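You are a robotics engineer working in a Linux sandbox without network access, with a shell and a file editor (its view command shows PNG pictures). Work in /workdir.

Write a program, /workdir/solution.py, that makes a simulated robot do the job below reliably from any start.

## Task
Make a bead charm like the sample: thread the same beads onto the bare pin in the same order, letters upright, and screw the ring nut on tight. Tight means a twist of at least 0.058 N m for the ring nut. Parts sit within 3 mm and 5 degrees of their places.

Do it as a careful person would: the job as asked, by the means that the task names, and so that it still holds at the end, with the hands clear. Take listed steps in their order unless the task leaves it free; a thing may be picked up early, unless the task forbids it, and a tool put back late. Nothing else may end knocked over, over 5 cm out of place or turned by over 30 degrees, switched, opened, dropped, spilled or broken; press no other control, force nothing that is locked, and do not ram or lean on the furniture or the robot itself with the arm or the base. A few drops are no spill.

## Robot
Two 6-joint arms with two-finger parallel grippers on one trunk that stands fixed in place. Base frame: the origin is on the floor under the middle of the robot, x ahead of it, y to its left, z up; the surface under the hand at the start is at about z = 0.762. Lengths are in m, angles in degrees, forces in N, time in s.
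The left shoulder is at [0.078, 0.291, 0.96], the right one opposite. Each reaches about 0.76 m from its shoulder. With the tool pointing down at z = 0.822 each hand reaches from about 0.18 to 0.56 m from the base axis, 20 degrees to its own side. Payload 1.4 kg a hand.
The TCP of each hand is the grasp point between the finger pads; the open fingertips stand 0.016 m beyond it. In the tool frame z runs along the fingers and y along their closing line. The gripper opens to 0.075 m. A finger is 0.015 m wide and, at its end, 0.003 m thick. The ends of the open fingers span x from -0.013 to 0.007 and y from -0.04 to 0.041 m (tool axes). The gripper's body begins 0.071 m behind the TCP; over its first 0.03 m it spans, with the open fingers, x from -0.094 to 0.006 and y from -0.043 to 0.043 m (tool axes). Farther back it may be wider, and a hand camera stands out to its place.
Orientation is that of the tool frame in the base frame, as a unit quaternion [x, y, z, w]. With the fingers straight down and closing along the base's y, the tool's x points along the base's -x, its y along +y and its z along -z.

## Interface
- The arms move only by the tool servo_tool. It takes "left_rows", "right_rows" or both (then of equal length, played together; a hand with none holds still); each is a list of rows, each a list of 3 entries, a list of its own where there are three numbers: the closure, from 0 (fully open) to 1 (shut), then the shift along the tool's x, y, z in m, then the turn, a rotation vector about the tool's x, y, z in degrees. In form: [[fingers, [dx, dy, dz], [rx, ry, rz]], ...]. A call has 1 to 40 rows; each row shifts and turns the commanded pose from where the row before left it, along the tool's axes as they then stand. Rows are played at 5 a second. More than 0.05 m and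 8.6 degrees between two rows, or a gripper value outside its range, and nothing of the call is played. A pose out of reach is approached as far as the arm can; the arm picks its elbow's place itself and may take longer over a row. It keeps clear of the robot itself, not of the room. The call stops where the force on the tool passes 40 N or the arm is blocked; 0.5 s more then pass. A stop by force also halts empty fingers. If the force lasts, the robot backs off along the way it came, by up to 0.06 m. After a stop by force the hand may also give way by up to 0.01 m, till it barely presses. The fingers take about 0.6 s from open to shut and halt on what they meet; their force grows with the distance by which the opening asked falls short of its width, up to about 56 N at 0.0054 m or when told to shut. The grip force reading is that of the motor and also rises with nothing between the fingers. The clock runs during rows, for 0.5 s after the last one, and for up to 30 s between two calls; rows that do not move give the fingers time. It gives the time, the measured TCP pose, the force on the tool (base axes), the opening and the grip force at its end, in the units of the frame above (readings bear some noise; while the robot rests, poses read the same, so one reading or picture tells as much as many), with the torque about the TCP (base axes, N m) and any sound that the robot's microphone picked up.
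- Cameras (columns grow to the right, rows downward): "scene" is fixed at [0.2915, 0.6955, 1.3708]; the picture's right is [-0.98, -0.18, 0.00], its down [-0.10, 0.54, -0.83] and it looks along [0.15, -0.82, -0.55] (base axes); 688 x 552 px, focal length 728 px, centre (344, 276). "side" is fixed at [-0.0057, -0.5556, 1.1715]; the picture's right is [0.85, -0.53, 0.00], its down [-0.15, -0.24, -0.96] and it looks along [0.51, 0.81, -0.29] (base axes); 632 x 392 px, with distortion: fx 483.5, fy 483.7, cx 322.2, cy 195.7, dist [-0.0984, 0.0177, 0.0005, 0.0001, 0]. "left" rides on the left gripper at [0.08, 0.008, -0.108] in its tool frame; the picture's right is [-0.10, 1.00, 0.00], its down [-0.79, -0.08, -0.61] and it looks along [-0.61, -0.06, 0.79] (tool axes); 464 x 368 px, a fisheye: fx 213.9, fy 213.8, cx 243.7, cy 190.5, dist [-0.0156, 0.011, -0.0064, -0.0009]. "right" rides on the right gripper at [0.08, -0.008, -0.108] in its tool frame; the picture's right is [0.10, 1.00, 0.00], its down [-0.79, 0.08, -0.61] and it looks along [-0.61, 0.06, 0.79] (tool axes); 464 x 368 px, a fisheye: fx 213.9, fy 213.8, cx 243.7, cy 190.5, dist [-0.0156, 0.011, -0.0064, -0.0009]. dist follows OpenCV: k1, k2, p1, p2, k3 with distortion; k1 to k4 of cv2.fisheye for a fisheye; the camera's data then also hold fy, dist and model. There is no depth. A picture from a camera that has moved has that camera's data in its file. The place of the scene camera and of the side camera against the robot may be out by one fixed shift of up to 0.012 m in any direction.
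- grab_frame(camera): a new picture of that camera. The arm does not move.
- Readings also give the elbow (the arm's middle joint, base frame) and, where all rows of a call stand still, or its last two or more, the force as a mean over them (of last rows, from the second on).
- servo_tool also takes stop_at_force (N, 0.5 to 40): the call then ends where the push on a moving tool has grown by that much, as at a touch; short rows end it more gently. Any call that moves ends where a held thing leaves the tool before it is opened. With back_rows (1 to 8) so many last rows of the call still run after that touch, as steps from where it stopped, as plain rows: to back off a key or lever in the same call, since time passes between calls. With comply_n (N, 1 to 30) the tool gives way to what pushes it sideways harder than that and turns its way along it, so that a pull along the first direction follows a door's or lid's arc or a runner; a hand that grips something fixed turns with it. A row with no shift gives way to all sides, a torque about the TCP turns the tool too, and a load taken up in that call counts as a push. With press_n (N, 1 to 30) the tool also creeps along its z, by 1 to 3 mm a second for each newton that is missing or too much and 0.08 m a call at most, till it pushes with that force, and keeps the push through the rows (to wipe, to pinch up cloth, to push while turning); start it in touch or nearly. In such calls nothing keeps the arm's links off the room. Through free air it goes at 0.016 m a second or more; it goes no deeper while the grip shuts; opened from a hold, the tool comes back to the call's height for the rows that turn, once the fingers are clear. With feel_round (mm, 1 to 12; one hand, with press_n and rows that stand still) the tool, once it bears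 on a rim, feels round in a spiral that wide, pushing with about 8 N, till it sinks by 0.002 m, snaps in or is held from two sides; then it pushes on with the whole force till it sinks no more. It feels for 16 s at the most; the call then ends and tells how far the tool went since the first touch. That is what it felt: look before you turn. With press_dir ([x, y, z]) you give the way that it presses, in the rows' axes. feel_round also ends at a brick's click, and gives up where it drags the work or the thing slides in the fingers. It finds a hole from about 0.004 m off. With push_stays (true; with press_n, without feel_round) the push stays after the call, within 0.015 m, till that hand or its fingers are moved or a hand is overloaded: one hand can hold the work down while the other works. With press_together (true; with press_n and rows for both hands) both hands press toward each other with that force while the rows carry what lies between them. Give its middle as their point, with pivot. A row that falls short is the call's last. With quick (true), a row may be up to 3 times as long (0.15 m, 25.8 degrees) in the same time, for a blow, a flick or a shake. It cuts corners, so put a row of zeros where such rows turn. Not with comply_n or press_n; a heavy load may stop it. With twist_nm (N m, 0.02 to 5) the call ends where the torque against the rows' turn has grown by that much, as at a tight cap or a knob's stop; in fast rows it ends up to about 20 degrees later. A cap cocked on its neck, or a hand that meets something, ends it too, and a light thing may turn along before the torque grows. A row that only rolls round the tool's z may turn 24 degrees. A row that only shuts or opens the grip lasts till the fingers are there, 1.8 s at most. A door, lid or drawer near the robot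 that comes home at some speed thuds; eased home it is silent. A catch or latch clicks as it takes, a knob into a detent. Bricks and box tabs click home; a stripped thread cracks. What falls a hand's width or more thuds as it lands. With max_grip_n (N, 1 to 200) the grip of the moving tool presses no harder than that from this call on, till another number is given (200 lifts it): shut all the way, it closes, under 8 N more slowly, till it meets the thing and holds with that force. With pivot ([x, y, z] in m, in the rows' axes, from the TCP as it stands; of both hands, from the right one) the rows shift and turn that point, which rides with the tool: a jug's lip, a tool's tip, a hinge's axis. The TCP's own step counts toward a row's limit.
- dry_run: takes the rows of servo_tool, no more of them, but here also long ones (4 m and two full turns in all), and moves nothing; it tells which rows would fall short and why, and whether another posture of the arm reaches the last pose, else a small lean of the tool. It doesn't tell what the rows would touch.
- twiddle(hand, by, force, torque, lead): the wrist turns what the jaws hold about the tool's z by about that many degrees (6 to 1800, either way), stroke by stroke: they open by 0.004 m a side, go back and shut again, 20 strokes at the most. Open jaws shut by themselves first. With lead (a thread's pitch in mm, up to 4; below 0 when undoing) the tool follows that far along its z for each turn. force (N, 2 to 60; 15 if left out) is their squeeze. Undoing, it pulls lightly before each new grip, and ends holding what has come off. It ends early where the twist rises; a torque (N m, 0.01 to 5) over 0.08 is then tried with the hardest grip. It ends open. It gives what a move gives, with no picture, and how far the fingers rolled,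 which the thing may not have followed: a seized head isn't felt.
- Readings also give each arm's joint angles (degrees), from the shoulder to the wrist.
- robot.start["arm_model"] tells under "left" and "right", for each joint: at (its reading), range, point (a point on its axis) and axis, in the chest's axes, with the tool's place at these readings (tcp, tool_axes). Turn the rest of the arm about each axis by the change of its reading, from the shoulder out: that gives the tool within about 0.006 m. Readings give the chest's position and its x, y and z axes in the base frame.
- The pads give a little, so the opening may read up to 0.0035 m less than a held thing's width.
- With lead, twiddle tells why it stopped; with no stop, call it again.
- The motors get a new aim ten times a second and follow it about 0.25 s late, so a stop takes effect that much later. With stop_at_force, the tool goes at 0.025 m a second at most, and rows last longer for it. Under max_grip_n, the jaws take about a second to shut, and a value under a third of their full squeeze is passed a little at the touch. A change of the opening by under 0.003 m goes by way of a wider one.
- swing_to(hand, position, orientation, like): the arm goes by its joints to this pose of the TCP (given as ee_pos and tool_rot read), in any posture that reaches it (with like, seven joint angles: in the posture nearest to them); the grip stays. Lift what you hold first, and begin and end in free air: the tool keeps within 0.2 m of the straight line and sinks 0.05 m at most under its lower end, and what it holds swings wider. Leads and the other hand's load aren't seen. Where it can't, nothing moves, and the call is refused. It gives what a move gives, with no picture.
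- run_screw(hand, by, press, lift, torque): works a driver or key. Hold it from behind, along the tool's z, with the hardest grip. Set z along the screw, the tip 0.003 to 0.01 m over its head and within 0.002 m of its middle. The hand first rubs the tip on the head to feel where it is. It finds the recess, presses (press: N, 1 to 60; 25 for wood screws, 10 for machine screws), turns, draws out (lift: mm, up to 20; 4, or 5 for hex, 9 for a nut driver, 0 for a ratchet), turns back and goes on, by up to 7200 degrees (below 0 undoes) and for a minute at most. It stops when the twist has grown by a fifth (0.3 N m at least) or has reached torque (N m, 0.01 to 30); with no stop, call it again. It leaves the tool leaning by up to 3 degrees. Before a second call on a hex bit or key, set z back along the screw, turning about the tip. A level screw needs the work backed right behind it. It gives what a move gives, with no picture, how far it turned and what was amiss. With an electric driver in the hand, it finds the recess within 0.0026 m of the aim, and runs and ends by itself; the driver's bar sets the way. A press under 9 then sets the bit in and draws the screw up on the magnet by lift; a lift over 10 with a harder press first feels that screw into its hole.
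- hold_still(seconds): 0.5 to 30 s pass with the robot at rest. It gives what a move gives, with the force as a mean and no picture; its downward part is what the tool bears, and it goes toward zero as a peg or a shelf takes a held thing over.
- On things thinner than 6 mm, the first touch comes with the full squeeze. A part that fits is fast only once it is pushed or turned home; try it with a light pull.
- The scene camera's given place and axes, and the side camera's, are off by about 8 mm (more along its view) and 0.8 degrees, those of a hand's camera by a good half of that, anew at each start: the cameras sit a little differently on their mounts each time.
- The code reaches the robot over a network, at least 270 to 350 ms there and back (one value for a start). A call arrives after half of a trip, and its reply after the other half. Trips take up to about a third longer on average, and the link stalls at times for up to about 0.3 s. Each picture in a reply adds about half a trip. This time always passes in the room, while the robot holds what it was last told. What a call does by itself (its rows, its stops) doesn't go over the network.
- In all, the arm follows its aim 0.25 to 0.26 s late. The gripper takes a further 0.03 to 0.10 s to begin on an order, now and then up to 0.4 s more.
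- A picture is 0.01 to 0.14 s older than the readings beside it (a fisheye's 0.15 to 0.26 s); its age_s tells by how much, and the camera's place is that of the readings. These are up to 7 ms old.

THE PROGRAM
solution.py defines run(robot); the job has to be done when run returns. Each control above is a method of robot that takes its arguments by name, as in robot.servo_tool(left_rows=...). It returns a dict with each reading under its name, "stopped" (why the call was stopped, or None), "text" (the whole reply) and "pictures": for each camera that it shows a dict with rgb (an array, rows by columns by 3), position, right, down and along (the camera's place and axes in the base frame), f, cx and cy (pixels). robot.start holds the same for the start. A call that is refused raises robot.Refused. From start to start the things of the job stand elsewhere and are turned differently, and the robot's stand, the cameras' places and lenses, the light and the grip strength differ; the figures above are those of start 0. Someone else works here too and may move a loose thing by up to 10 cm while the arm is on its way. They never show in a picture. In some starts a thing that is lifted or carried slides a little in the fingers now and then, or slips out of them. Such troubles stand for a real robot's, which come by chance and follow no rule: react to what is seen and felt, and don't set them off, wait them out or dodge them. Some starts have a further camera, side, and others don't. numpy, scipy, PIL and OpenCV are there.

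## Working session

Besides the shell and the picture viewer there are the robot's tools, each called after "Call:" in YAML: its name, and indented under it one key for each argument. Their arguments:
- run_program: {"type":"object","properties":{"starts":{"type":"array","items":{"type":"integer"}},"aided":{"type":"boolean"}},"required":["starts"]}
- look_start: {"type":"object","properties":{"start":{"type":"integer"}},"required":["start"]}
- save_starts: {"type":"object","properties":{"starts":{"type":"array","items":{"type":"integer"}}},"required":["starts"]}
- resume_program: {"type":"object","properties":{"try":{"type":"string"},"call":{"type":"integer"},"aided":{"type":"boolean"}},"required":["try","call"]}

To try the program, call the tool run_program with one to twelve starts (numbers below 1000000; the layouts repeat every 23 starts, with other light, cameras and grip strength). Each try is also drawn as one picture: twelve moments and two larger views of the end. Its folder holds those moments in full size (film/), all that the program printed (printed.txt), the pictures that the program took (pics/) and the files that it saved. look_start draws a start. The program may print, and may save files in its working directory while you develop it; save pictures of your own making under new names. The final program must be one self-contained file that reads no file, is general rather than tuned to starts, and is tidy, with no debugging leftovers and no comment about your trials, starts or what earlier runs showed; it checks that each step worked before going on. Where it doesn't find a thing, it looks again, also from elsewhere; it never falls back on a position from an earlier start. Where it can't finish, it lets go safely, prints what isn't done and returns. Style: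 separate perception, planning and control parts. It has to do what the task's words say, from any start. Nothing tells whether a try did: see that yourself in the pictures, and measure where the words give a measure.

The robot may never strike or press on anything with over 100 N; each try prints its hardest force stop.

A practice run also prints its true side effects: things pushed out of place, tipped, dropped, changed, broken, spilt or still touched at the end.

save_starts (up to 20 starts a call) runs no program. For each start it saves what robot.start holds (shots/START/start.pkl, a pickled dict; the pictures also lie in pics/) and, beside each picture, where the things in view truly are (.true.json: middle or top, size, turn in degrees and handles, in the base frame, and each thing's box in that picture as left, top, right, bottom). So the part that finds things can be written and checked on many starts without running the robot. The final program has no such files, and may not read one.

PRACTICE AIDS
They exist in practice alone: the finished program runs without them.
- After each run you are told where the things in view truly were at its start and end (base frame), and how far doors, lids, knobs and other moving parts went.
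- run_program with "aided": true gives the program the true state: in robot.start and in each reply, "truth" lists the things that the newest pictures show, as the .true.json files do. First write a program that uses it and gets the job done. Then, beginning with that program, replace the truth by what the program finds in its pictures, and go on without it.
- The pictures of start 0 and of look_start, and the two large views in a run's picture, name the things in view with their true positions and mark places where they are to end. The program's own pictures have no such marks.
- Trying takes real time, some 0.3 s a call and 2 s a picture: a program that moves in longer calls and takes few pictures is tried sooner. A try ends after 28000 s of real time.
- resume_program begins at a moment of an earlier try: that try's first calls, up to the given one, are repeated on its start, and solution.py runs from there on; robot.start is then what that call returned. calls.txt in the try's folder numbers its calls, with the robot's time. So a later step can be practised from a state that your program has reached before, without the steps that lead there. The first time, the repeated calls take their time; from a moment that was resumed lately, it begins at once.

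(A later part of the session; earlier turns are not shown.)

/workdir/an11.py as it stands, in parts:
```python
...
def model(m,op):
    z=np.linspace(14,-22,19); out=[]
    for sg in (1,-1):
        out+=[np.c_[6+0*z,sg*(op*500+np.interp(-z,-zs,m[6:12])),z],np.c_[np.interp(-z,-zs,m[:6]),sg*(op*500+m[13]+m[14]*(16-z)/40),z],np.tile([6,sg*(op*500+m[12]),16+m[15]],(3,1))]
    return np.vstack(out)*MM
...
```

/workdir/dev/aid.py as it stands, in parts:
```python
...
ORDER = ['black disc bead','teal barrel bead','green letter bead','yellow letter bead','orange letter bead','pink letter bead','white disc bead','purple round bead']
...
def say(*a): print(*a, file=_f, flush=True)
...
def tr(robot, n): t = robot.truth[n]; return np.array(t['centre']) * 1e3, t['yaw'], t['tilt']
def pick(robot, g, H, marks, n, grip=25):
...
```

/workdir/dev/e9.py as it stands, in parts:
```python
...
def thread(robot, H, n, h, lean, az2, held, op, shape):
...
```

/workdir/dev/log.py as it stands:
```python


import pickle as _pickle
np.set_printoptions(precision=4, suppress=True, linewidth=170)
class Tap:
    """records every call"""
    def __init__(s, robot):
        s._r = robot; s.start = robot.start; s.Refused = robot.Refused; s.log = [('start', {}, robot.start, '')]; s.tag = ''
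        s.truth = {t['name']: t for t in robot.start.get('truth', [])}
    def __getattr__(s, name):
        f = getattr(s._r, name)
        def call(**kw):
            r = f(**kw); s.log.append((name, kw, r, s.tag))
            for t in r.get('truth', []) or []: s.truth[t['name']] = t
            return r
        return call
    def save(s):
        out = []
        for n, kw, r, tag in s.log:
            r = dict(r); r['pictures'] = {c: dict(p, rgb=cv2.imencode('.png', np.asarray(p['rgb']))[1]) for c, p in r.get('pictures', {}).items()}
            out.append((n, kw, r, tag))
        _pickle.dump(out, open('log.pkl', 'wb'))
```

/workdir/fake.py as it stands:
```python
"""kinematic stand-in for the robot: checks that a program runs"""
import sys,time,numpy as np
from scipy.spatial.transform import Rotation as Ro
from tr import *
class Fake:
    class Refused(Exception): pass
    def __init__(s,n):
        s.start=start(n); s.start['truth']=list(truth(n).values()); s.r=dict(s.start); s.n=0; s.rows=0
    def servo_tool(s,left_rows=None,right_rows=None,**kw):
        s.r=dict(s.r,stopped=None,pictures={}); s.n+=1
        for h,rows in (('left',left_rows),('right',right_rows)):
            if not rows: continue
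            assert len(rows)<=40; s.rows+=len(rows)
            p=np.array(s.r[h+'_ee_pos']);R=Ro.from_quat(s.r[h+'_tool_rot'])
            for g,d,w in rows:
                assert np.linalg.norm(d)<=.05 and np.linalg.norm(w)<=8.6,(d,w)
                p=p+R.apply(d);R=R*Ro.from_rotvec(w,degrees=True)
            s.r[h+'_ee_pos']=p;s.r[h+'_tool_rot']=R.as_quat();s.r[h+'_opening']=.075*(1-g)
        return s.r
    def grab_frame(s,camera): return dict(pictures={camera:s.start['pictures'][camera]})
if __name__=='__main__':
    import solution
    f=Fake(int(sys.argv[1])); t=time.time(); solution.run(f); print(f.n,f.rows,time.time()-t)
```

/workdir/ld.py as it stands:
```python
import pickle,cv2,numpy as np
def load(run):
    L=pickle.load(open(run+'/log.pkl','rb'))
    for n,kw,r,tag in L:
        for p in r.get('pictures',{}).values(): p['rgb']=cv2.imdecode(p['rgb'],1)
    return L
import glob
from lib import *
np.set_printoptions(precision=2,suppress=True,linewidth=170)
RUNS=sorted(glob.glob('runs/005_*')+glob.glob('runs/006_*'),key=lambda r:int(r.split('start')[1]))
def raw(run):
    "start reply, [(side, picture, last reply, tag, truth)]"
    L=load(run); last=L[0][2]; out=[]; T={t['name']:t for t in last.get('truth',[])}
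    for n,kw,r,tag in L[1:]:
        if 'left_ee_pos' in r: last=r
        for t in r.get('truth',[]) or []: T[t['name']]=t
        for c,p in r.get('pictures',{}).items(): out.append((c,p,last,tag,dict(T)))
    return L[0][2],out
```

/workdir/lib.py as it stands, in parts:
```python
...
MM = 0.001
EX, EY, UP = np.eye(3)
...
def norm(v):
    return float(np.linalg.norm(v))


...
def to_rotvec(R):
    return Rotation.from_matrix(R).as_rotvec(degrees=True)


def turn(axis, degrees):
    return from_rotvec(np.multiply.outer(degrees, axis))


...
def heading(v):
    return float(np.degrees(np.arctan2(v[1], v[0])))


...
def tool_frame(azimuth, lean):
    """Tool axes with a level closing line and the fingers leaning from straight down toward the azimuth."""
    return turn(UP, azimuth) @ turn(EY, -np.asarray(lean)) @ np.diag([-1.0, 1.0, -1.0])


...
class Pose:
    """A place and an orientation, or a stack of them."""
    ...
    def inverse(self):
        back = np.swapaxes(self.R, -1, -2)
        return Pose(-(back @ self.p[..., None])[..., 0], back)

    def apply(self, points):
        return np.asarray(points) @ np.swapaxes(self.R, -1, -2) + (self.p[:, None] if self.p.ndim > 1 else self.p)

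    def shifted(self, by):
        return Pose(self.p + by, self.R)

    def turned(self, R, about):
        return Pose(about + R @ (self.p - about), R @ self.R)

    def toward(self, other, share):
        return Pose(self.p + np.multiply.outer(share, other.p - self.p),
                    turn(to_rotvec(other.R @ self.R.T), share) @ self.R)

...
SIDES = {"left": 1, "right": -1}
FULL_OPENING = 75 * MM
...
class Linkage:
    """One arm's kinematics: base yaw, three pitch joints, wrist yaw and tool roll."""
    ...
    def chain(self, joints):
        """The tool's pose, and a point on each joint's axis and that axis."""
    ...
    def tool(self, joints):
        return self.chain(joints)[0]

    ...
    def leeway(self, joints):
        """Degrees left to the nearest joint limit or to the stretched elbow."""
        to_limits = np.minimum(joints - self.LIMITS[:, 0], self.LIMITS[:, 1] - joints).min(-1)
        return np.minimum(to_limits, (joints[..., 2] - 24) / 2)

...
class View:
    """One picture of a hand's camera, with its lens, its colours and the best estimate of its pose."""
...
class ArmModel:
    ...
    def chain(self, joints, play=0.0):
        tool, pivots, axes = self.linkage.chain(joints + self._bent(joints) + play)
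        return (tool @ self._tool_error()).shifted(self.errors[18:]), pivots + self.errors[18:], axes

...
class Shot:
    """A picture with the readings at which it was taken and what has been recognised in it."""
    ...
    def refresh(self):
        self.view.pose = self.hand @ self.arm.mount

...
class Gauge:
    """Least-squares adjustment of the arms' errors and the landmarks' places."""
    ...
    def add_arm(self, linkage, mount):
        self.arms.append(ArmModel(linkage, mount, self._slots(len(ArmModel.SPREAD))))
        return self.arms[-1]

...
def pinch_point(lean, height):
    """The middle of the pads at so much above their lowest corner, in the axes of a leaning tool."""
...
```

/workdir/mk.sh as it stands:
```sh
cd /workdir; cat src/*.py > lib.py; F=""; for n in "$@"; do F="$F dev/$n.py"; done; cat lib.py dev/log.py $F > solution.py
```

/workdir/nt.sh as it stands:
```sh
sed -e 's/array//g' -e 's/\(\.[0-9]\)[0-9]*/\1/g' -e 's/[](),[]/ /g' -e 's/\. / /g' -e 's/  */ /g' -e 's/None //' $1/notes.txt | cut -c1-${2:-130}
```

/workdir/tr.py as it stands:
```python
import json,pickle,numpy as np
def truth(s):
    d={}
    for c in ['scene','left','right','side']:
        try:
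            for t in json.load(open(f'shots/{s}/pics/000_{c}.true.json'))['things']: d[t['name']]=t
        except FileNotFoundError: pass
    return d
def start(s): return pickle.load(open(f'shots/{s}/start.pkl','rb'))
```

```bash
cd /workdir && cat > src/50_control.py <<'E'
# ======================================================================================
# Control
# ======================================================================================

def read_pose(reply, side):
    return Pose(np.array(reply[f"{side}_ee_pos"]), Rotation.from_quat(reply[f"{side}_tool_rot"]).as_matrix())


class Hand:
    """Moves one hand to true poses, making up for the arm's errors and for the friction in its joints."""
    FRICTION = np.array([0.17, 0.8, 0.55, 0.85, 0.45, 0.3])
    SLACK = np.array([0.12, 0.7, 0.3, 0.6, 0.3, 0.2])
    ROW_SHIFT, ROW_TURN, CALL_ROWS = 0.04, 7.0, 40

    def __init__(self, robot, side, gauge):
        self.robot, self.side, self.gauge = robot, side, gauge
        start = robot.start
        self.linkage = Linkage(np.array(start["chest position"]) + (0.06, 0.3 * SIDES[side], 0))
        camera = View(start["pictures"][side], FULL_OPENING).pose
        self.model = gauge.add_arm(self.linkage, read_pose(start, side).inverse() @ camera)
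        self.reply = start
        self.joints = self.linkage.joints(read_pose(start, side))
        self.lead = np.zeros(6)
        self.play = np.zeros(6)
        self.closure = 0.0

    @property
    def pose(self):
        return self.model.hand(self.joints, self.play)

    @property
    def opening(self):
        return self.reply[f"{self.side}_opening"]

    def _note(self, reply, commanded):
        """Take in a reply; `lead` is how far each joint's command stands ahead of it."""
        joints = self.linkage.joints(read_pose(reply, self.side))
        self.play = self.play * np.exp(-(joints - self.joints) ** 2 / 15 ** 2)
        self.reply, self.joints = reply, joints
        self.lead = np.clip(commanded - joints, -self.FRICTION, self.FRICTION) * (not reply["stopped"])

    def _steps(self, commands):
        """The shifts and turns from each joint command to the next, and their lengths in rows."""
        poses = self.linkage.tool(commands)
        steps = poses[:-1].inverse() @ poses[1:]
        turns = to_rotvec(steps.R)
        return steps.p, turns, np.maximum(np.linalg.norm(steps.p, axis=1) / self.ROW_SHIFT,
                                          np.linalg.norm(turns, axis=1) / self.ROW_TURN)

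    def _play(self, commands, **options):
        """Send joint commands, one to a row where they fit; gives why the arm stopped early, or None."""
        commands = np.vstack([self.joints + self.lead, commands])
        splits = (self._steps(commands)[2] / 1.15).astype(int) + 1
        commands = np.vstack([commands[0]] + [np.linspace(a, b, n + 1)[1:] for a, b, n in zip(commands, commands[1:], splits)])
        for first in range(0, len(commands) - 1, self.CALL_ROWS):
            chunk = commands[first:first + self.CALL_ROWS + 1]
            rows = [[self.closure, shift.tolist(), rotation.tolist()] for shift, rotation, _ in zip(*self._steps(chunk))]
            reply = self.robot.servo_tool(**{f"{self.side}_rows": rows}, **options)
            self._note(reply, chunk[-1])
            if reply["stopped"]:
                return reply["stopped"]
        return None

    def follow(self, path, speed=1.0, **options):
        """Run through a dense path of joint readings, easing in and out."""
        path = np.vstack([self.joints, path])
        along = np.r_[0, np.cumsum(self._steps(path)[2] / speed + 1e-9)]
        ramp = [share for share in (0.15, 0.5) if along[-1] > 4 * share]
        shares = np.r_[ramp[1:], np.ones(max(int(np.ceil(along[-1] - sum(ramp + ramp[1:]))), 1)), ramp[::-1]]
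        marks = np.r_[0, np.cumsum(shares)] * along[-1] / shares.sum()
        aims = np.column_stack([np.interp(marks, along, column) for column in path.T])
        leads, anchor = [self.lead], aims[0]
        for aim in aims[1:]:
            moved = np.abs(aim - anchor) > 0.15
            leads.append(np.where(moved, np.sign(aim - anchor) * self.FRICTION, leads[-1]))
            anchor = np.where(moved, aim, anchor)
        return self._play((aims + leads)[1:], **options)

    def travel(self, waypoints, **options):
        """Go through waypoints given as joint readings."""
        corners = np.vstack([self.joints, waypoints])
        return self.follow(np.vstack([np.linspace(a, b, 20)[1:] for a, b in zip(corners, corners[1:])]), **options)

    def move(self, target, **options):
        """Take the hand to a true pose along a straight line."""
        line = self.pose.toward(target, np.linspace(0, 1, 12)[1:])
        return self.follow(self.model.joints(line, self.play), **options)

    def step_joints(self, change, rows=1, **options):
        """Turn some joints a little and leave the others at rest in their friction."""
        slack = self.SLACK * np.sign(change)
        lead = np.where(change * (self.lead - slack) < 0, slack, self.lead)
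        return self._play(self.joints + lead + np.linspace(0, change, rows + 1)[1:], **options)

    def nudge(self, point, target, across, along, tries=7):
        """Bring a point that rides with the hand near a target, using as few of the three big joints as will do."""
        weights = 1 / np.array([across, across, along])
        for left in range(tries, -1, -1):
            hand, pivots, axes = self.model.chain(self.joints, self.play)
            error = (target - hand.apply(point)) * weights
            arrived = norm(error[:2]) < 1 and abs(error[2]) < 1
            if arrived or not left:
                return arrived
            slopes = (np.cross(np.radians(axes), hand.apply(point) - pivots) * weights).T
            choices = [np.linalg.pinv(slopes * (used + (0, 0, 0))) @ error for used in product((0, 1), repeat=3) if any(used)]
            change = min(choices, key=lambda c: norm(slopes @ c - error) ** 2 + 0.3 * np.sum(np.abs(c) > 1e-6))
            self.step_joints(change.round(6))

    def set_fingers(self, opening, rows=1, **options):
        self.closure = float(np.clip(1 - opening / FULL_OPENING, 0, 1))
        self._play([self.joints + self.lead] * rows, **options)

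    def shoot(self):
        view = View(self.robot.grab_frame(camera=self.side)["pictures"][self.side], self.opening)
        shot = Shot(self.model, view, self.joints, play=self.play)
        shot.refresh()
        return shot
E
sh mk.sh aid e9 && python3 fake.py 0 2>&1 | tail -5; rm -f log.pkl notes.txt model.pkl
```

```text
370 1084 10.274790525436401
```

Call:
run_program:
  starts: [4]
  aided: true

```text
start 4: the program ran to its end; ended at 492 s after 411 calls; force stops 0; side effects: none; picture: runs/013_start4/film.png
truly, at the start (base frame, m): black disc bead middle [0.244, 0.241, 0.768], turned -154.0 degrees; teal barrel bead middle [0.414, -0.049, 0.773], turned -107.0 degrees; green letter bead middle [0.474, 0.017, 0.771], turned 0.0 degrees; yellow letter bead middle [0.351, 0.083, 0.771], turned -16.0 degrees; orange letter bead middle [0.317, 0.342, 0.771], turned -51.0 degrees; pink letter bead middle [0.337, -0.004, 0.771], turned -170.0 degrees; white disc bead middle [0.434, 0.182, 0.774], turned -144.0 degrees; purple round bead middle [0.603, 0.199, 0.771], turned -102.0 degrees; ring nut middle [0.396, -0.114, 0.779], turned 124.0 degrees; red round bead middle [0.358, 0.23, 0.777], turned -91.0 degrees; yellow disc bead middle [0.303, 0.175, 0.774], turned -90.0 degrees; bead board middle [0.385, 0.23, 0.765], turned -90.0 degrees; white letter bead middle [0.413, 0.285, 0.777], turned -82.0 degrees; blue barrel bead middle [0.468, 0.23, 0.779], turned -99.0 degrees; charm pin middle [0.41, 0.055, 0.855], turned -90.0 degrees; sample charm middle [0.61, -0.051, 0.866], turned -127.0 degrees
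truly, at the end (base frame, m): black disc bead middle [0.411, 0.055, 0.796], turned 174.0 degrees; teal barrel bead middle [0.41, 0.055, 0.813], turned -101.0 degrees; green letter bead middle [0.41, 0.056, 0.833], turned -40.0 degrees; yellow letter bead middle [0.41, 0.056, 0.851], turned -49.0 degrees; orange letter bead middle [0.411, 0.055, 0.869], turned -131.0 degrees; pink letter bead middle [0.41, 0.055, 0.887], turned -132.0 degrees; white disc bead middle [0.41, 0.055, 0.902], turned -145.0 degrees; purple round bead middle [0.41, 0.055, 0.917], turned -142.0 degrees; ring nut middle [0.41, 0.055, 0.949], turned 140.0 degrees; charm pin middle [0.41, 0.055, 0.855], turned -90.0 degrees; yellow disc bead middle [0.303, 0.175, 0.774], turned -90.0 degrees; red round bead middle [0.358, 0.23, 0.777], turned -91.0 degrees; blue barrel bead middle [0.468, 0.23, 0.779], turned -99.0 degrees; bead board middle [0.385, 0.23, 0.765], turned -90.0 degrees; sample charm middle [0.61, -0.051, 0.866], turned -127.0 degrees; white letter bead middle [0.413, 0.285, 0.777], turned -82.0 degrees
```

```bash
cd /workdir && sh nt.sh runs/013_start4 | grep -v "^over\|^after\|^lift\|^settle\|^down"; tail -9 runs/013_start4/calls.txt
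```

```text
== black disc bead right cost 0.1 80.0 35 50.0
grip 0.0 21.6 241 241 768 -154.0 0 -0.9 0.6 0.0 
hover True 411 55 948 175.0 2 0.4 -1.5 -2.4 
peck -0.3 1.3 -10.5 411 56 938 175.0 3 410 55 855 -90.0 0 
in 411 55 927 175.0 2 410 55 855 -90.0 0 
released 410 55 796 174.0 0 'heard: thud' 
== teal barrel bead right cost 0.0 40.0 35 50.0
grip 0.0 25.7 415 -50 773 -106.0 0 0.3 -1.0 -1.8 
hover True 410 56 951 -97.0 0 3.0 2.1 0.6 
peck -1.0 -1.8 -12.1 409 55 940 -97.0 1 410 55 855 -90.0 0 
in 409 56 936 -96.0 1 410 55 855 -90.0 0 
released 409 55 936 -97.0 0 
== green letter bead right cost 1.8 90.0 40 50.0
grip 0.0 21.0 475 17 771 0.0 0 -0.8 0.1 -0.1 
hover True 408 56 949 -40.0 0 2.1 -0.5 1.8 
peck 3.6 3.8 -4.7 412 60 945 -39.0 0 410 55 855 -90.0 0 
hover False 408 55 946 -40.0 1 2.5 -0.9 2.0 
peck -0.3 0.6 -11.4 408 55 936 -40.0 2 410 55 855 -90.0 0 
in 412 59 934 -40.0 1 411 57 855 -90.0 1 
released 410 56 833 -40.0 0 
== yellow letter bead left cost 0.3 -16.0 35 -40.0
grip 0.0 20.9 351 82 772 -16.0 0 0.6 -0.7 1.1 
hover True 409 56 948 -40.0 1 0.1 1.6 -0.0 
peck 0.5 -0.1 -8.3 410 55 940 -40.0 2 410 55 855 -90.0 0 
in 415 53 934 -39.0 1 412 54 855 -90.0 2 
released 410 56 851 -49.0 0 
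== orange letter bead left cost 17.5 39.0 50 -40.0
grip 0.0 26.3 318 342 771 -50.0 0 1.9 -0.4 0.3 
hover True 410 55 949 -129.0 1 1.1 2.4 3.5 
peck -0.6 0.0 -15.4 410 55 934 -130.0 2 410 55 855 -90.0 0 
in 411 55 929 -130.0 1 410 55 855 -90.0 0 
released 411 55 869 -131.0 0 
== pink letter bead left cost 0.7 -80.0 35 -40.0
grip 0.0 26.0 336 -4 771 -170.0 0 0.3 1.0 -0.3 
hover False 411 55 949 -130.0 0 1.1 0.7 -1.3 
peck -0.5 0.3 -10.8 410 55 939 -130.0 1 410 55 855 -90.0 0 
in 412 54 935 -130.0 1 411 54 855 -90.0 1 
released 409 55 887 -132.0 0 
== white disc bead right cost 0.0 50.0 35 50.0
grip 0.0 21.3 433 183 774 -144.0 0 -1.2 1.1 -1.5 
hover False 411 55 947 -144.0 0 4.3 0.0 1.3 
peck -2.5 -0.6 -13.4 410 54 935 -144.0 1 410 55 855 -90.0 0 
in 411 55 931 -144.0 1 410 55 855 -90.0 0 
released 410 54 902 -145.0 0 
== purple round bead left cost 0.1 0.0 35 -40.0
grip 0.0 25.7 603 199 772 -102.0 1 -2.3 0.0 -2.6 
hover True 410 55 950 -142.0 1 0.9 1.9 2.1 
peck -0.2 1.0 -11.0 410 55 938 -142.0 2 410 55 855 -90.0 0 
in 410 56 931 -142.0 1 410 55 855 -90.0 0 
released 410 55 917 -142.0 0 
== ring nut left cost 0.0 -56.0 35 -40.0
grip 0.0 27.6 396 -114 780 124.0 1 0.7 -0.3 1.6 
hover True 409 55 957 140.0 3 2.7 0.7 0.4 
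peck -0.4 0.1 -9.0 409 55 949 140.0 0 410 55 855 -90.0 0 
released 410 55 949 140.0 0 
403 483.5 s servo_tool
404 484.5 s servo_tool
405 484.9 s grab_frame
406 486.5 s servo_tool
407 486.8 s grab_frame
408 488.8 s servo_tool
409 489.3 s grab_frame
410 490.9 s servo_tool
411 491.2 s grab_frame
```

```bash
cd /workdir && python3 - <<'E'
import pickle,numpy as np
M=pickle.load(open('runs/013_start4/model.pkl','rb'))
open('dev/m13.py','w').write('MODEL='+repr({s:[x.tolist() for x in v] for s,v in M.items()})+'''
def resumed(robot):
    robot.start = dict(robot.start, pictures={s: robot.grab_frame(camera=s)['pictures'][s] for s in SIDES})
    g = Gauge(); H = {s: Hand(robot, s, g) for s in SIDES}
    for s, h in H.items():
        e, p, R = map(np.array, MODEL[s]); h.model.errors = e; h.model.mount = Pose(p, R); h.closure = 1 - h.opening / FULL_OPENING
    return g, H
''')
E
cat > dev/e10.py <<'E'
def go(robot):
    g, H = resumed(robot); h = H['left']; lean = 45; n = 'ring nut'; off = np.array([2.7, .7, .4]) * MM
    pinch = pinch_point(lean, 8.2 * MM)
    def at(az):
        c = np.r_[robot.truth['charm pin']['centre'][:2], robot.truth[n]['centre'][2] + 6.2 * MM] + off
        R = tool_frame(az, lean); return Pose(c - R @ pinch, R)
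    say([(a, round(float(h.linkage.leeway(h.model.joints(at(a)))))) for a in range(-130, 60, 10)])
    def state(w):
        r = h.reply; say(w, 'az %.0f' % heading(np.cross(h.pose.R[:, 1], UP)), tr(robot, n), tr(robot, 'charm pin')[1:], 'op %.1f' % (h.opening * 1e3), r['left_grasp_force'], r['left_torque'], r.get('heard', ''))
    h.set_fingers(0.034); h.move(at(-40).shifted(0.04 * UP)); h.move(at(-40), speed=.3); hi, lo = -40, -100
    for k in range(24):
        robot.tag = 'stroke %d' % k
        h.nudge(pinch, at(hi).apply(pinch), 1.2 * MM, 1.5 * MM); h.shoot()
        h.set_fingers(0, rows=5, max_grip_n=8); h.shoot(); state('shut')
        A = h.pose; c = at(hi).apply(pinch)
        P = [A.turned(turn(UP, a), c).shifted(a / 360 * MM * UP) for a in np.linspace(0, lo - hi, 30)[1:]]
        r = h.follow(np.array([h.model.joints(p) for p in P]), speed=0.8); h.shoot(); state('turn %s' % r)
        h.set_fingers(0.034, rows=2); h.shoot(); state('open'); hi = 30
        h.follow(h.model.joints(at(np.linspace(lo, hi, 30))))
E
sh mk.sh aid m13 e10
```

```text
(no output)
```

Call:
resume_program:
  try: "runs/013_start4"
  call: 410
  aided: true

```text
start 4: the program ran to its end; ended at 947 s after 358 calls; force stops 5, the hardest at 41 N; side effects: charm pin tipped; charm pin on the floor; charm bead on the floor; charm bead on the floor; charm bead on the floor; folder was pushed out of place; picture: runs/014_start4/film.png
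truly, at the start (base frame, m): black disc bead middle [0.244, 0.241, 0.768], turned -154.0 degrees; teal barrel bead middle [0.414, -0.049, 0.773], turned -107.0 degrees; green letter bead middle [0.474, 0.017, 0.771], turned 0.0 degrees; yellow letter bead middle [0.351, 0.083, 0.771], turned -16.0 degrees; orange letter bead middle [0.317, 0.342, 0.771], turned -51.0 degrees; pink letter bead middle [0.337, -0.004, 0.771], turned -170.0 degrees; white disc bead middle [0.434, 0.182, 0.774], turned -144.0 degrees; purple round bead middle [0.603, 0.199, 0.771], turned -102.0 degrees; ring nut middle [0.396, -0.114, 0.779], turned 124.0 degrees; red round bead middle [0.358, 0.23, 0.777], turned -91.0 degrees; yellow disc bead middle [0.303, 0.175, 0.774], turned -90.0 degrees; bead board middle [0.385, 0.23, 0.765], turned -90.0 degrees; white letter bead middle [0.413, 0.285, 0.777], turned -82.0 degrees; blue barrel bead middle [0.468, 0.23, 0.779], turned -99.0 degrees; charm pin middle [0.41, 0.055, 0.855], turned -90.0 degrees; sample charm middle [0.61, -0.051, 0.866], turned -127.0 degrees
truly, at the end (base frame, m): black disc bead middle [0.172, 0.324, 0.012], turned -122.0 degrees; teal barrel bead middle [0.143, 0.335, 0.009], turned 67.0 degrees; green letter bead middle [-0.102, 0.128, 0.055], turned -22.0 degrees; yellow letter bead middle [-0.236, 0.19, 0.009], turned -97.0 degrees; orange letter bead middle [0.448, 0.028, 0.771], turned -91.0 degrees; pink letter bead middle [0.468, 0.06, 0.771], turned -61.0 degrees; white disc bead middle [0.489, 0.078, 0.768], turned 44.0 degrees; purple round bead middle [0.469, 0.099, 0.772], turned 149.0 degrees; ring nut middle [0.35, 0.191, 0.768], turned -13.0 degrees; yellow disc bead middle [0.289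, 0.372, 0.774], turned -138.0 degrees; red round bead middle [0.364, 0.369, 0.777], turned -134.0 degrees; bead board middle [0.385, 0.351, 0.765], turned -134.0 degrees; white letter bead middle [0.44, 0.372, 0.777], turned -125.0 degrees; blue barrel bead middle [0.445, 0.295, 0.779], turned -143.0 degrees; folder middle [0.369, 0.632, 0.81], turned -90.0 degrees; folder middle [0.369, 0.636, 0.8], turned -95.0 degrees
```

```bash
cd /workdir && sh nt.sh runs/014* 250
```

```text
 -130 8 -120 21 -110 35 -100 40 -90 44 -80 47 -70 50 -60 47 -50 44 -40 43 -30 43 -20 44 -10 47 0 50 10 48 20 44 30 40 40 28 50 14 
shut az -41 529 19 768 -110.0 99 -90.0 10 op 28.2 10.6 -0.5 -0.6 0.0 
turn stopped in row 3 left hand : the force on the tool passed its limit at 40 N the readings are from after the stop ; the commanded pose is now the measured one az -43 529 19 768 -110.0 99 -90.0 10 op 24.6 0.2 -0.3 -0.7 -0.0 
open az -42 529 19 768 -110.0 99 -90.0 10 op 34.1 0.0 -0.3 -0.3 0.0 
shut az 30 529 19 768 -110.0 99 -90.0 64 op 35.2 5.2 -0.1 0.1 -0.0 
turn stopped in row 16 left hand : the force on the tool passed its limit at 40 N the readings are from after the stop ; the commanded pose is now the measured one az -44 508 -58 770 -155.0 90 93.0 103 op 23.6 9.0 1.1 1.2 0.4 
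open az -45 514 -53 768 -151.0 100 -122.0 90 op 34.6 0.0 -0.0 0.0 -0.0 
shut az -59 514 -53 768 -151.0 100 -168.0 90 op 0.2 21.0 0.0 0.0 -0.0 
turn az -117 514 -53 768 -151.0 100 -168.0 90 op 0.2 21.8 -0.1 -0.0 0.0 
open az -118 514 -53 768 -151.0 100 -168.0 90 op 33.8 0.0 -0.0 -0.0 0.0 
shut az 31 514 -53 768 -151.0 100 140.0 90 op 0.0 0.1 0.0 0.0 -0.0 
turn az -99 514 -53 768 -151.0 100 132.0 90 op 0.0 0.0 0.0 -0.0 0.0 
open az -99 514 -53 768 -151.0 100 132.0 90 op 33.8 0.0 -0.0 -0.0 0.0 
shut az 31 514 -53 768 -151.0 100 124.0 90 op 19.6 5.0 0.0 0.0 0.0 
turn az -99 474 -24 768 -180.0 106 -5.0 90 op 18.0 10.0 0.0 -0.1 0.0 
open az -99 475 -24 768 -180.0 106 -5.0 90 op 33.9 0.1 -0.1 -0.0 0.0 
shut az 36 470 -25 768 -174.0 99 -1.0 90 op 0.2 0.0 -0.0 0.1 0.0 
turn az 36 470 -25 768 -174.0 99 -1.0 90 op 0.2 0.2 0.0 0.0 -0.0 
open az 36 469 -25 768 -173.0 99 1.0 90 op 34.0 0.0 0.0 -0.0 -0.0 
shut az 37 459 -22 769 -161.0 97 180.0 90 op 17.7 10.7 -0.0 0.0 0.0 
turn stopped in row 10 left hand : the held thing left the tool; the commanded pose is now the measured one az 23 446 -22 769 -166.0 97 175.0 90 op 0.0 29.0 0.1 0.0 -0.0 
open az 23 446 -22 769 -166.0 97 176.0 90 op 33.9 0.1 -0.1 -0.0 0.0 
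shut az 11 412 -21 769 179.0 98 166.0 90 op 0.2 8.6 0.0 -0.0 -0.0 
turn az -130 409 -21 769 178.0 98 163.0 90 op 0.2 8.9 -0.0 -0.0 0.0 
open az -131 409 -21 769 178.0 98 163.0 90 op 33.6 0.0 -0.0 -0.0 0.0 
shut az -95 409 -21 769 178.0 98 163.0 90 op 0.3 29.2 -0.0 0.0 0.0 
turn az -107 391 -6 769 156.0 97 143.0 90 op 0.3 29.1 0.0 -0.0 -0.0 
open az -108 376 16 769 131.0 98 -66.0 86 op 34.0 0.0 -0.0 -0.0 0.1 
shut az 29 344 73 768 -90.0 100 82.0 88 op 0.1 41.1 -0.0 -0.0 -0.0 
turn az -100 343 83 771 -127.0 83 64.0 89 op 0.1 40.9 -0.0 -0.1 0.0 
open az -100 343 83 771 -120.0 85 63.0 89 op 33.9 0.0 -0.1 -0.0 0.0 
shut az 33 359 126 768 20.0 104 72.0 90 op 0.1 29.1 -0.0 0.0 0.0 
turn az 23 359 126 768 20.0 104 72.0 90 op 0.1 29.1 0.0 -0.0 0.0 
open az 23 358 129 768 21.0 104 74.0 90 op 34.1 0.0 0.0 -0.0 0.0 
shut az 57 349 158 768 18.0 104 71.0 91 op 0.0 0.0 -0.0 -0.0 0.0 
turn az 41 349 158 768 18.0 104 71.0 91 op 0.0 0.0 0.0 0.1 0.0 
open az 41 349 158 768 18.0 104 71.0 91 op 34.0 0.0 0.0 0.0 0.0 
shut az 60 349 177 768 15.0 104 66.0 91 op 0.0 39.5 0.0 -0.0 -0.0 
turn az 46 349 177 768 15.0 104 66.0 91 op 0.0 39.1 -0.0 0.0 0.0 
open az 45 346 178 768 9.0 103 65.0 92 op 33.7 0.0 -0.0 -0.0 0.0 
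shut az 51 351 194 768 2.0 102 65.0 91 op 0.0 35.0 -0.0 -0.0 0.0 
turn az 51 351 195 768 1.0 102 65.0 91 op 0.0 35.2 0.0 -0.0 0.0 
open az 51 348 196 768 -7.0 100 66.0 91 op 33.5 0.0 -0.0 -0.0 0.0 
shut az 51 348 199 769 -13.0 90 67.0 89 op 0.1 35.4 -0.0 -0.1 -0.0 
turn az 51 348 199 769 -13.0 90 67.0 89 op 0.1 35.8 -0.0 -0.1 -0.0 
open az 51 347 199 770 -12.0 86 68.0 88 op 33.8 0.0 -0.0 -0.0 0.0 
shut az 51 350 201 776 -5.0 67 71.0 86 op 0.0 32.9 -0.0 -0.1 0.0 
turn az 51 350 202 776 -4.0 66 71.0 86 op 0.0 33.1 -0.0 -0.1 -0.0 
open az 51 349 203 778 0.0 55 72.0 86 op 33.4 0.1 -0.0 -0.0 -0.0 
shut az 51 350 191 768 -13.0 99 77.0 88 op 0.0 33.4 -0.0 -0.0 -0.0 
turn az 51 350 191 768 -13.0 99 77.0 88 op 0.0 33.6 -0.0 -0.1 -0.0 
open az 51 350 191 768 -13.0 99 77.0 88 op 33.5 0.1 -0.0 -0.0 0.0 
shut az 54 350 191 768 -13.0 99 80.0 89 op 0.0 30.7 0.0 0.0 -0.0 
turn az 54 350 191 768 -13.0 99 80.0 89 op 0.0 30.1 0.1 0.0 -0.0 
open az 55 350 191 768 -13.0 99 78.0 89 op 33.8 0.0 0.0 0.0 0.1 
shut az 59 350 191 768 -13.0 99 72.0 91 op 0.1 1.1 0.0 0.0 -0.0 
turn az 59 350 191 768 -13.0 99 72.0 91 op 0.1 0.9 0.0 0.0 -0.0 
open az 59 350 191 768 -13.0 99 69.0 90 op 34.1 0.0 -0.0 0.0 0.0 
shut az 64 350 191 768 -13.0 99 60.0 87 op 5.2 8.9 -0.0 -0.0 0.0 
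turn az 64 350 191 768 -13.0 99 60.0 87 op 5.2 8.0 0.2 0.0 0.4 
open az 64 350 191 768 -13.0 99 53.0 83 op 34.1 0.1 -0.2 -0.1 -0.0 
shut az 73 350 191 768 -13.0 99 57.0 79 op 0.0 40.8 0.0 0.0 -0.0 thud thud thud thud
turn az 64 350 191 768 -13.0 99 57.0 79 op 0.0 40.1 0.0 0.3 0.8 
open az 67 350 191 768 -13.0 99 57.0 79 op 33.0 0.0 0.5 -0.1 1.2 
shut az 70 350 191 768 -13.0 99 57.0 79 op 0.2 27.3 0.0 -0.0 -0.0 
turn az 69 350 191 768 -13.0 99 57.0 79 op 0.2 27.8 -0.0 0.1 0.1 
open az 71 350 191 768 -13.0 99 57.0 79 op 33.1 0.1 0.6 -0.1 0.8 
shut az 66 350 191 768 -13.0 99 57.0 79 op 0.1 1.7 0.0 0.0 0.0 
turn az 66 350 191 768 -13.0 99 57.0 79 op 0.1 1.6 0.0 -0.0 0.0 
open az 69 350 191 768 -13.0 99 57.0 79 op 32.6 0.0 1.3 -0.4 1.5 
shut az 65 350 191 768 -13.0 99 57.0 79 op 0.0 14.1 0.0 0.1 0.0 
turn az 53 350 191 768 -13.0 99 57.0 79 op 0.0 13.6 0.1 0.2 0.7 
open az 56 350 191 768 -13.0 99 57.0 79 op 31.4 0.0 1.3 -0.4 2.6 
```

```bash
cd /workdir && python3 - <<'E'
from ld import *
L=load('runs/014_start4')
for n,kw,r,tag in L[:12]:
    T={t['name']:t for t in r.get('truth',[])}
    print(n,r.get('t'),r.get('left_ee_pos'),r.get('left_tool_rot'),r.get('left_opening'),len(kw.get('left_rows',[])),T.get('ring nut',{}).get('centre'),r.get('heard'),r.get('stopped'))
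E
```

```text
start 483.9 [0.4086, 0.0565, 1.0012] [0.295, 0.912, -0.094, 0.27] 0.0204 0 [0.529, 0.019, 0.768] None None
grab_frame None None None None 0 [0.529, 0.019, 0.768] None None
grab_frame None None None None 0 [0.529, 0.019, 0.768] None None
servo_tool 486.3 [0.4086, 0.0564, 1.0016] [0.295, 0.912, -0.093, 0.27] 0.0347 1 [0.529, 0.019, 0.768] None None
servo_tool 488.7 [0.4143, 0.0532, 0.8378] [0.279, 0.872, -0.136, 0.379] 0.0347 8 [0.529, 0.019, 0.768] None None
servo_tool 490.9 [0.4414, 0.0332, 0.8353] [0.276, 0.833, -0.165, 0.451] 0.0347 7 [0.529, 0.019, 0.768] None None
servo_tool 492.1 [0.4399, 0.0364, 0.8214] [0.275, 0.825, -0.17, 0.464] 0.0347 2 [0.529, 0.019, 0.768] None None
servo_tool 493.3 [0.4165, 0.0518, 0.7887] [0.277, 0.845, -0.163, 0.428] 0.0347 2 [0.529, 0.019, 0.768] None None
servo_tool 494.3 [0.4167, 0.0517, 0.7841] [0.276, 0.845, -0.164, 0.428] 0.0347 1 [0.529, 0.019, 0.768] None None
servo_tool 495.4 [0.4166, 0.0511, 0.7819] [0.276, 0.845, -0.166, 0.428] 0.0347 1 [0.529, 0.019, 0.768] None None
grab_frame None None None None 0 [0.529, 0.019, 0.768] None None
servo_tool 498.3 [0.415, 0.049, 0.782] [0.28, 0.844, -0.171, 0.425] 0.0282 5 [0.529, 0.019, 0.768] None None
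```

```bash
cd /workdir && python3 - <<'E'
from ld import *
L=load('runs/013_start4'); k=[i for i,x in enumerate(L) if x[3]=='release purple round bead']; print([(i,L[i][0]) for i in k])
E
python3 - <<'E'
s=open('/workdir/dev/e9.py').read(); open('/workdir/dev/aid2.py','w').write(s[:s.index('def go(')])
s=open('/workdir/dev/e10.py').read()
s=s.replace("""g, H = resumed(robot); h = H['left']; lean = 45; n = 'ring nut'; off = np.array([2.7, .7, .4]) * MM""","""n = 'ring nut'; T0 = dict(START_TRUTH); T0.update(robot.truth); robot.truth = T0
    g, H = resumed(robot); say([tr(robot, b)[0][2] for b in ORDER])
    h, lean, az2, held, op, shape = pick(robot, g, H, {}, n); thread(robot, H, n, h, lean, az2, held, op, shape)
    off = h.pose.apply(held) - robot.truth[n]['centre']; lean = 45""")
s=s.replace("h.set_fingers(0.034); h.move(at(-40).shifted(0.04 * UP)); h.move(at(-40), speed=.3); hi, lo = -40, -100","h.set_fingers(0.034, rows=3); h.shoot(); state('let go'); h.move(at(az2), speed=.3); hi, lo = az2, -100")
s=s.replace("        robot.tag = 'stroke %d' % k\n","        robot.tag = 'stroke %d' % k\n        if robot.truth[n]['centre'][2] < 0.93: break\n")
s=s.replace("r['left_torque'], r.get","np.array(r['left_torque']) * 100, r.get")
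open('/workdir/dev/e10.py','w').write(s)
import sys; sys.path.insert(0,'/workdir')
from ld import *
st,P=raw('/workdir/runs/013_start4'); T=[T for c,p,r,tag,T in P if tag=='release purple round bead'][-1]
open('/workdir/dev/m13.py','a').write('START_TRUTH='+repr(T)+'\n')
E
sh mk.sh aid aid2 m13 e10
```

```text
[(366, 'servo_tool'), (367, 'grab_frame'), (368, 'servo_tool'), (369, 'grab_frame')]
```

Call:
resume_program:
  try: "runs/013_start4"
  call: 368
  aided: true

```text
start 4: the program ran to its end; ended at 977 s after 303 calls; force stops 0; side effects: none; picture: runs/015_start4/film.png
truly, at the start (base frame, m): black disc bead middle [0.244, 0.241, 0.768], turned -154.0 degrees; teal barrel bead middle [0.414, -0.049, 0.773], turned -107.0 degrees; green letter bead middle [0.474, 0.017, 0.771], turned 0.0 degrees; yellow letter bead middle [0.351, 0.083, 0.771], turned -16.0 degrees; orange letter bead middle [0.317, 0.342, 0.771], turned -51.0 degrees; pink letter bead middle [0.337, -0.004, 0.771], turned -170.0 degrees; white disc bead middle [0.434, 0.182, 0.774], turned -144.0 degrees; purple round bead middle [0.603, 0.199, 0.771], turned -102.0 degrees; ring nut middle [0.396, -0.114, 0.779], turned 124.0 degrees; red round bead middle [0.358, 0.23, 0.777], turned -91.0 degrees; yellow disc bead middle [0.303, 0.175, 0.774], turned -90.0 degrees; bead board middle [0.385, 0.23, 0.765], turned -90.0 degrees; white letter bead middle [0.413, 0.285, 0.777], turned -82.0 degrees; blue barrel bead middle [0.468, 0.23, 0.779], turned -99.0 degrees; charm pin middle [0.41, 0.055, 0.855], turned -90.0 degrees; sample charm middle [0.61, -0.051, 0.866], turned -127.0 degrees
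truly, at the end (base frame, m): black disc bead middle [0.41, 0.056, 0.796], turned 174.0 degrees; teal barrel bead middle [0.411, 0.055, 0.813], turned 169.0 degrees; green letter bead middle [0.41, 0.055, 0.833], turned -35.0 degrees; yellow letter bead middle [0.411, 0.055, 0.851], turned -42.0 degrees; orange letter bead middle [0.411, 0.055, 0.869], turned -121.0 degrees; pink letter bead middle [0.411, 0.055, 0.887], turned -126.0 degrees; white disc bead middle [0.411, 0.055, 0.902], turned -146.0 degrees; purple round bead middle [0.411, 0.055, 0.917], turned -149.0 degrees; ring nut middle [0.41, 0.055, 0.944], turned 84.0 degrees; charm pin middle [0.41, 0.055, 0.855], turned -90.0 degrees; yellow disc bead middle [0.303, 0.175, 0.774], turned -90.0 degrees; red round bead middle [0.358, 0.23, 0.777], turned -91.0 degrees; blue barrel bead middle [0.468, 0.23, 0.779], turned -99.0 degrees; bead board middle [0.385, 0.23, 0.765], turned -90.0 degrees; sample charm middle [0.61, -0.051, 0.866], turned -127.0 degrees; white letter bead middle [0.413, 0.285, 0.777], turned -82.0 degrees
```

```bash
cd /workdir && sh nt.sh runs/015* 170 | grep -v "^open"
```

```text
 np.float64 796.0 np.float64 813.0 np.float64 833.0 np.float64 851.0 np.float64 869.0 np.float64 887.0 np.float64 902.0 np.float64 917.0 
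== ring nut left cost 0.0 -56.0 35 -40.0
settle np.True_ -0.0 0.2 -0.6 
down -1.3 0.4 2.4 np.True_ 0.2 0.6 -0.4 
grip 0.0 28.0 402 -119 780 119.0 2 0.1 0.9 -0.5 
lift 0.0 400 -117 821 120.0 1 399.8 -116.5 822.3 
over 0.0
hover True 410 55 957 137.0 3 1.0 1.9 -0.8 
peck -0.3 -0.8 -4.7 410 54 954 137.0 3 411 54 855 -90.0 1 
hover True 410 55 958 137.0 3 1.3 2.1 -1.1 
peck -0.9 -1.2 -5.3 410 55 953 137.0 4 410 55 855 -90.0 0 
hover True 410 56 958 137.0 3 1.2 1.9 -1.3 
peck 0.5 1.2 -5.0 410 56 953 137.0 3 410 55 855 -90.0 0 
hover True 410 54 959 137.0 3 1.4 2.1 -1.3 
peck -0.5 -0.3 -10.2 411 53 949 136.0 1 410 54 855 -90.0 1 
 -130 -15 -120 0 -110 14 -100 28 -90 34 -80 38 -70 41 -60 43 -50 44 -40 45 -30 45 -20 44 -10 43 0 41 10 38 20 35 30 29 40 15 50 1 
let go az -39 410 55 949 136.0 0 -90.0 0 op 34.1 0.1 0 0 -2 
shut az -40 412 51 949 136.0 1 -90.0 1 op 3.6 11.1 -6 7 -2 
turn az -100 407 52 949 77.0 1 -91.0 1 op 3.6 11.2 -2 -1 4 
shut az 30 408 58 949 75.0 1 -92.0 1 op 16.4 4.9 -1 2 0 
turn az -100 406 55 949 -102.0 1 -92.0 1 op 3.8 11.0 5 1 6 
shut az 30 407 58 949 -103.0 1 -92.0 1 op 17.2 11.0 1 0 2 
turn az -100 407 59 948 119.0 2 -91.0 2 op 15.2 9.7 11 -3 4 
shut az 30 409 58 948 119.0 1 -91.0 1 op 21.2 11.2 -4 4 -5 
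turn az -100 408 58 948 -10.0 1 -92.0 1 op 21.2 10.5 4 -10 6 
shut az 30 409 60 948 4.0 2 -91.0 2 op 14.5 9.4 -5 0 -2 
turn az -100 410 57 948 -125.0 1 -92.0 1 op 14.5 9.4 1 -7 5 
shut az 30 407 60 948 -124.0 2 -91.0 2 op 14.2 9.6 0 3 -2 
turn az -100 408 60 948 105.0 2 -91.0 2 op 14.1 8.9 -1 -2 5 
shut az 30 408 61 948 106.0 2 -91.0 2 op 20.6 11.0 -4 5 -5 
turn az -100 409 59 947 -26.0 1 -91.0 1 op 20.5 10.2 7 -7 3 
shut az 30 408 58 947 -24.0 1 -90.0 1 op 17.3 9.1 3 6 -6 
turn stopped in row 6 left hand : the held thing left the tool; the commanded pose is now the measured one az 10 406 54 947 7.0 1 -89.0 1 op 3.6 26.7 -13 -13 -3 
shut az 30 408 60 947 6.0 2 -90.0 2 op 14.2 12.1 -6 1 -1 
turn az -100 409 60 947 -123.0 2 -91.0 2 op 14.3 12.4 1 -7 5 
shut az 31 410 56 947 -152.0 0 -90.0 0 op 3.6 31.7 -1 -3 -2 
turn az -99 409 58 947 78.0 1 -92.0 1 op 3.7 12.1 2 -5 2 
shut az 30 417 60 947 24.0 3 -90.0 3 op 4.3 5.6 1 -9 -1 
turn az -99 407 54 946 -102.0 1 -92.0 1 op 3.5 11.2 3 -2 8 
shut az 30 409 58 946 -103.0 1 -92.0 1 op 16.7 9.5 1 5 -7 
turn az -100 407 59 946 119.0 2 -91.0 2 op 15.2 9.9 -4 -5 3 
shut az 30 409 58 946 120.0 1 -91.0 1 op 20.9 10.8 -6 4 -1 
turn az -100 407 59 946 -10.0 1 -91.0 1 op 20.9 10.4 2 -5 8 
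shut az 30 409 60 946 -2.0 2 -90.0 2 op 14.8 10.2 2 8 -1 
turn az -100 411 58 945 -128.0 1 -92.0 1 op 14.4 9.4 14 1 1 
shut az 30 408 59 945 -127.0 1 -91.0 1 op 13.8 7.4 -4 2 -1 
turn az -99 405 54 945 78.0 2 -91.0 2 op 3.8 10.1 3 -4 5 
shut az 30 418 59 945 25.0 3 -90.0 3 op 3.7 18.9 4 -4 -5 
turn az -100 407 54 945 -103.0 1 -91.0 1 op 3.6 17.8 1 -15 4 
shut az 30 409 58 945 -104.0 1 -92.0 1 op 16.5 9.4 -1 -5 -1 
turn az -100 407 58 944 122.0 2 -92.0 2 op 15.7 5.7 5 -5 9 
shut az 30 409 60 944 123.0 2 -90.0 2 op 20.9 11.5 -2 9 -4 
turn az -99 408 52 944 98.0 1 -93.0 1 op 6.6 11.2 -5 4 13 
shut az 29 409 58 944 99.0 1 -92.0 1 op 20.4 9.2 3 5 -2 
turn az -100 410 61 944 85.0 2 -92.0 2 op 4.9 12.1 1 -2 19 
shut az 29 409 58 944 85.0 1 -92.0 1 op 17.9 11.2 2 4 2 
turn az -100 410 63 944 84.0 3 -92.0 3 op 4.7 10.6 0 -3 18 
shut az 30 410 59 944 84.0 1 -92.0 1 op 17.7 11.0 0 -5 3 
turn az -100 409 65 944 81.0 3 -91.0 3 op 3.9 10.7 6 7 13 
shut az 30 409 59 944 80.0 1 -92.0 1 op 17.0 10.4 2 0 -1 
turn az -100 409 61 944 82.0 2 -92.0 2 op 3.7 11.8 -1 2 15 
shut az 29 408 60 944 82.0 2 -91.0 2 op 17.8 11.6 5 3 5 
turn az -101 410 65 944 84.0 3 -92.0 3 op 4.6 10.5 11 11 24 
shut az 30 409 59 944 83.0 1 -92.0 1 op 17.8 10.5 2 -4 6 
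turn az -100 409 62 944 82.0 2 -92.0 2 op 4.5 10.6 1 -5 16 
```

```bash
cd /workdir && python3 - <<'E'
s=open('/workdir/dev/e10.py').read()
s=s[:s.index("    h.set_fingers(0.034, rows=3)")]+'''    h.set_fingers(0.04, rows=3); h.shoot(); state('let go'); h.move(at(az2), speed=.3); hi, lo = az2, -90
    def stroke(hi, lo, grip, twist, speed):
        h.follow(h.model.joints(at(np.linspace(heading(np.cross(h.pose.R[:, 1], UP)), hi, 30))))
        h.nudge(pinch, at(hi).apply(pinch), 1.2 * MM, 1.5 * MM); h.shoot()
        h.set_fingers(0, rows=5, max_grip_n=grip); h.shoot(); state('shut')
        A = h.pose; c = at(hi).apply(pinch)
        P = [A.turned(turn(UP, a), c).shifted(a / 360 * MM * UP) for a in np.linspace(0, lo - hi, 30)[1:]]
        r = h.follow(np.array([h.model.joints(p) for p in P]), speed=speed, twist_nm=twist); h.shoot(); state('turn')
        if r: say('   ', twist, r)
        h.set_fingers(0.04, rows=2); h.shoot(); state('open'); return r
    stops = 0
    for k in range(34):
        robot.tag = 'stroke %d' % k
        if robot.truth[n]['centre'][2] < 0.93: return
        r = stroke(hi, lo, 10, 0.06, 0.6); hi = lo + 45 + (robot.truth[n]['yaw'] - lo - 45) % 90
        stops += bool(r) and robot.truth[n]['centre'][2] < 0.9445
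        if stops >= 2: break
    for twist in (0.04, 0.06, 0.08, 0.1, 0.13, 0.16, 0.2, 0.25, 0.3, 0.4, 0.5, 0.7):
        if robot.truth[n]['centre'][2] < 0.93: return
        hi = lo + 25 + (robot.truth[n]['yaw'] - lo - 25) % 180
        if hi > 35: hi -= 90
        stroke(hi, hi - 30, 200, twist, 0.2)
'''
s=s.replace("    say([(a, round(float(h.linkage.leeway(h.model.joints(at(a)))))) for a in range(-130, 60, 10)])\n","")
open('/workdir/dev/e10.py','w').write(s)
E
sh mk.sh aid aid2 m13 e10
```

```text
(no output)
```

Call:
resume_program:
  try: "runs/013_start4"
  call: 368
  aided: true

```text
start 4: the program ran to its end; ended at 1199 s after 415 calls; force stops 0; side effects: none; picture: runs/016_start4/film.png
truly, at the start (base frame, m): black disc bead middle [0.244, 0.241, 0.768], turned -154.0 degrees; teal barrel bead middle [0.414, -0.049, 0.773], turned -107.0 degrees; green letter bead middle [0.474, 0.017, 0.771], turned 0.0 degrees; yellow letter bead middle [0.351, 0.083, 0.771], turned -16.0 degrees; orange letter bead middle [0.317, 0.342, 0.771], turned -51.0 degrees; pink letter bead middle [0.337, -0.004, 0.771], turned -170.0 degrees; white disc bead middle [0.434, 0.182, 0.774], turned -144.0 degrees; purple round bead middle [0.603, 0.199, 0.771], turned -102.0 degrees; ring nut middle [0.396, -0.114, 0.779], turned 124.0 degrees; red round bead middle [0.358, 0.23, 0.777], turned -91.0 degrees; yellow disc bead middle [0.303, 0.175, 0.774], turned -90.0 degrees; bead board middle [0.385, 0.23, 0.765], turned -90.0 degrees; white letter bead middle [0.413, 0.285, 0.777], turned -82.0 degrees; blue barrel bead middle [0.468, 0.23, 0.779], turned -99.0 degrees; charm pin middle [0.41, 0.055, 0.855], turned -90.0 degrees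; sample charm middle [0.61, -0.051, 0.866], turned -127.0 degrees
truly, at the end (base frame, m): black disc bead middle [0.41, 0.056, 0.796], turned 167.0 degrees; teal barrel bead middle [0.41, 0.056, 0.813], turned 161.0 degrees; green letter bead middle [0.41, 0.056, 0.833], turned -43.0 degrees; yellow letter bead middle [0.41, 0.055, 0.851], turned -44.0 degrees; orange letter bead middle [0.41, 0.056, 0.869], turned -123.0 degrees; pink letter bead middle [0.41, 0.056, 0.887], turned -128.0 degrees; white disc bead middle [0.41, 0.056, 0.902], turned -137.0 degrees; purple round bead middle [0.41, 0.056, 0.917], turned -138.0 degrees; ring nut middle [0.41, 0.055, 0.944], turned 49.0 degrees; charm pin middle [0.41, 0.055, 0.855], turned -92.0 degrees; yellow disc bead middle [0.303, 0.175, 0.774], turned -90.0 degrees; red round bead middle [0.358, 0.23, 0.777], turned -91.0 degrees; blue barrel bead middle [0.468, 0.23, 0.779], turned -99.0 degrees; bead board middle [0.385, 0.23, 0.765], turned -90.0 degrees; sample charm middle [0.61, -0.051, 0.866], turned -127.0 degrees; white letter bead middle [0.413, 0.285, 0.777], turned -82.0 degrees
```

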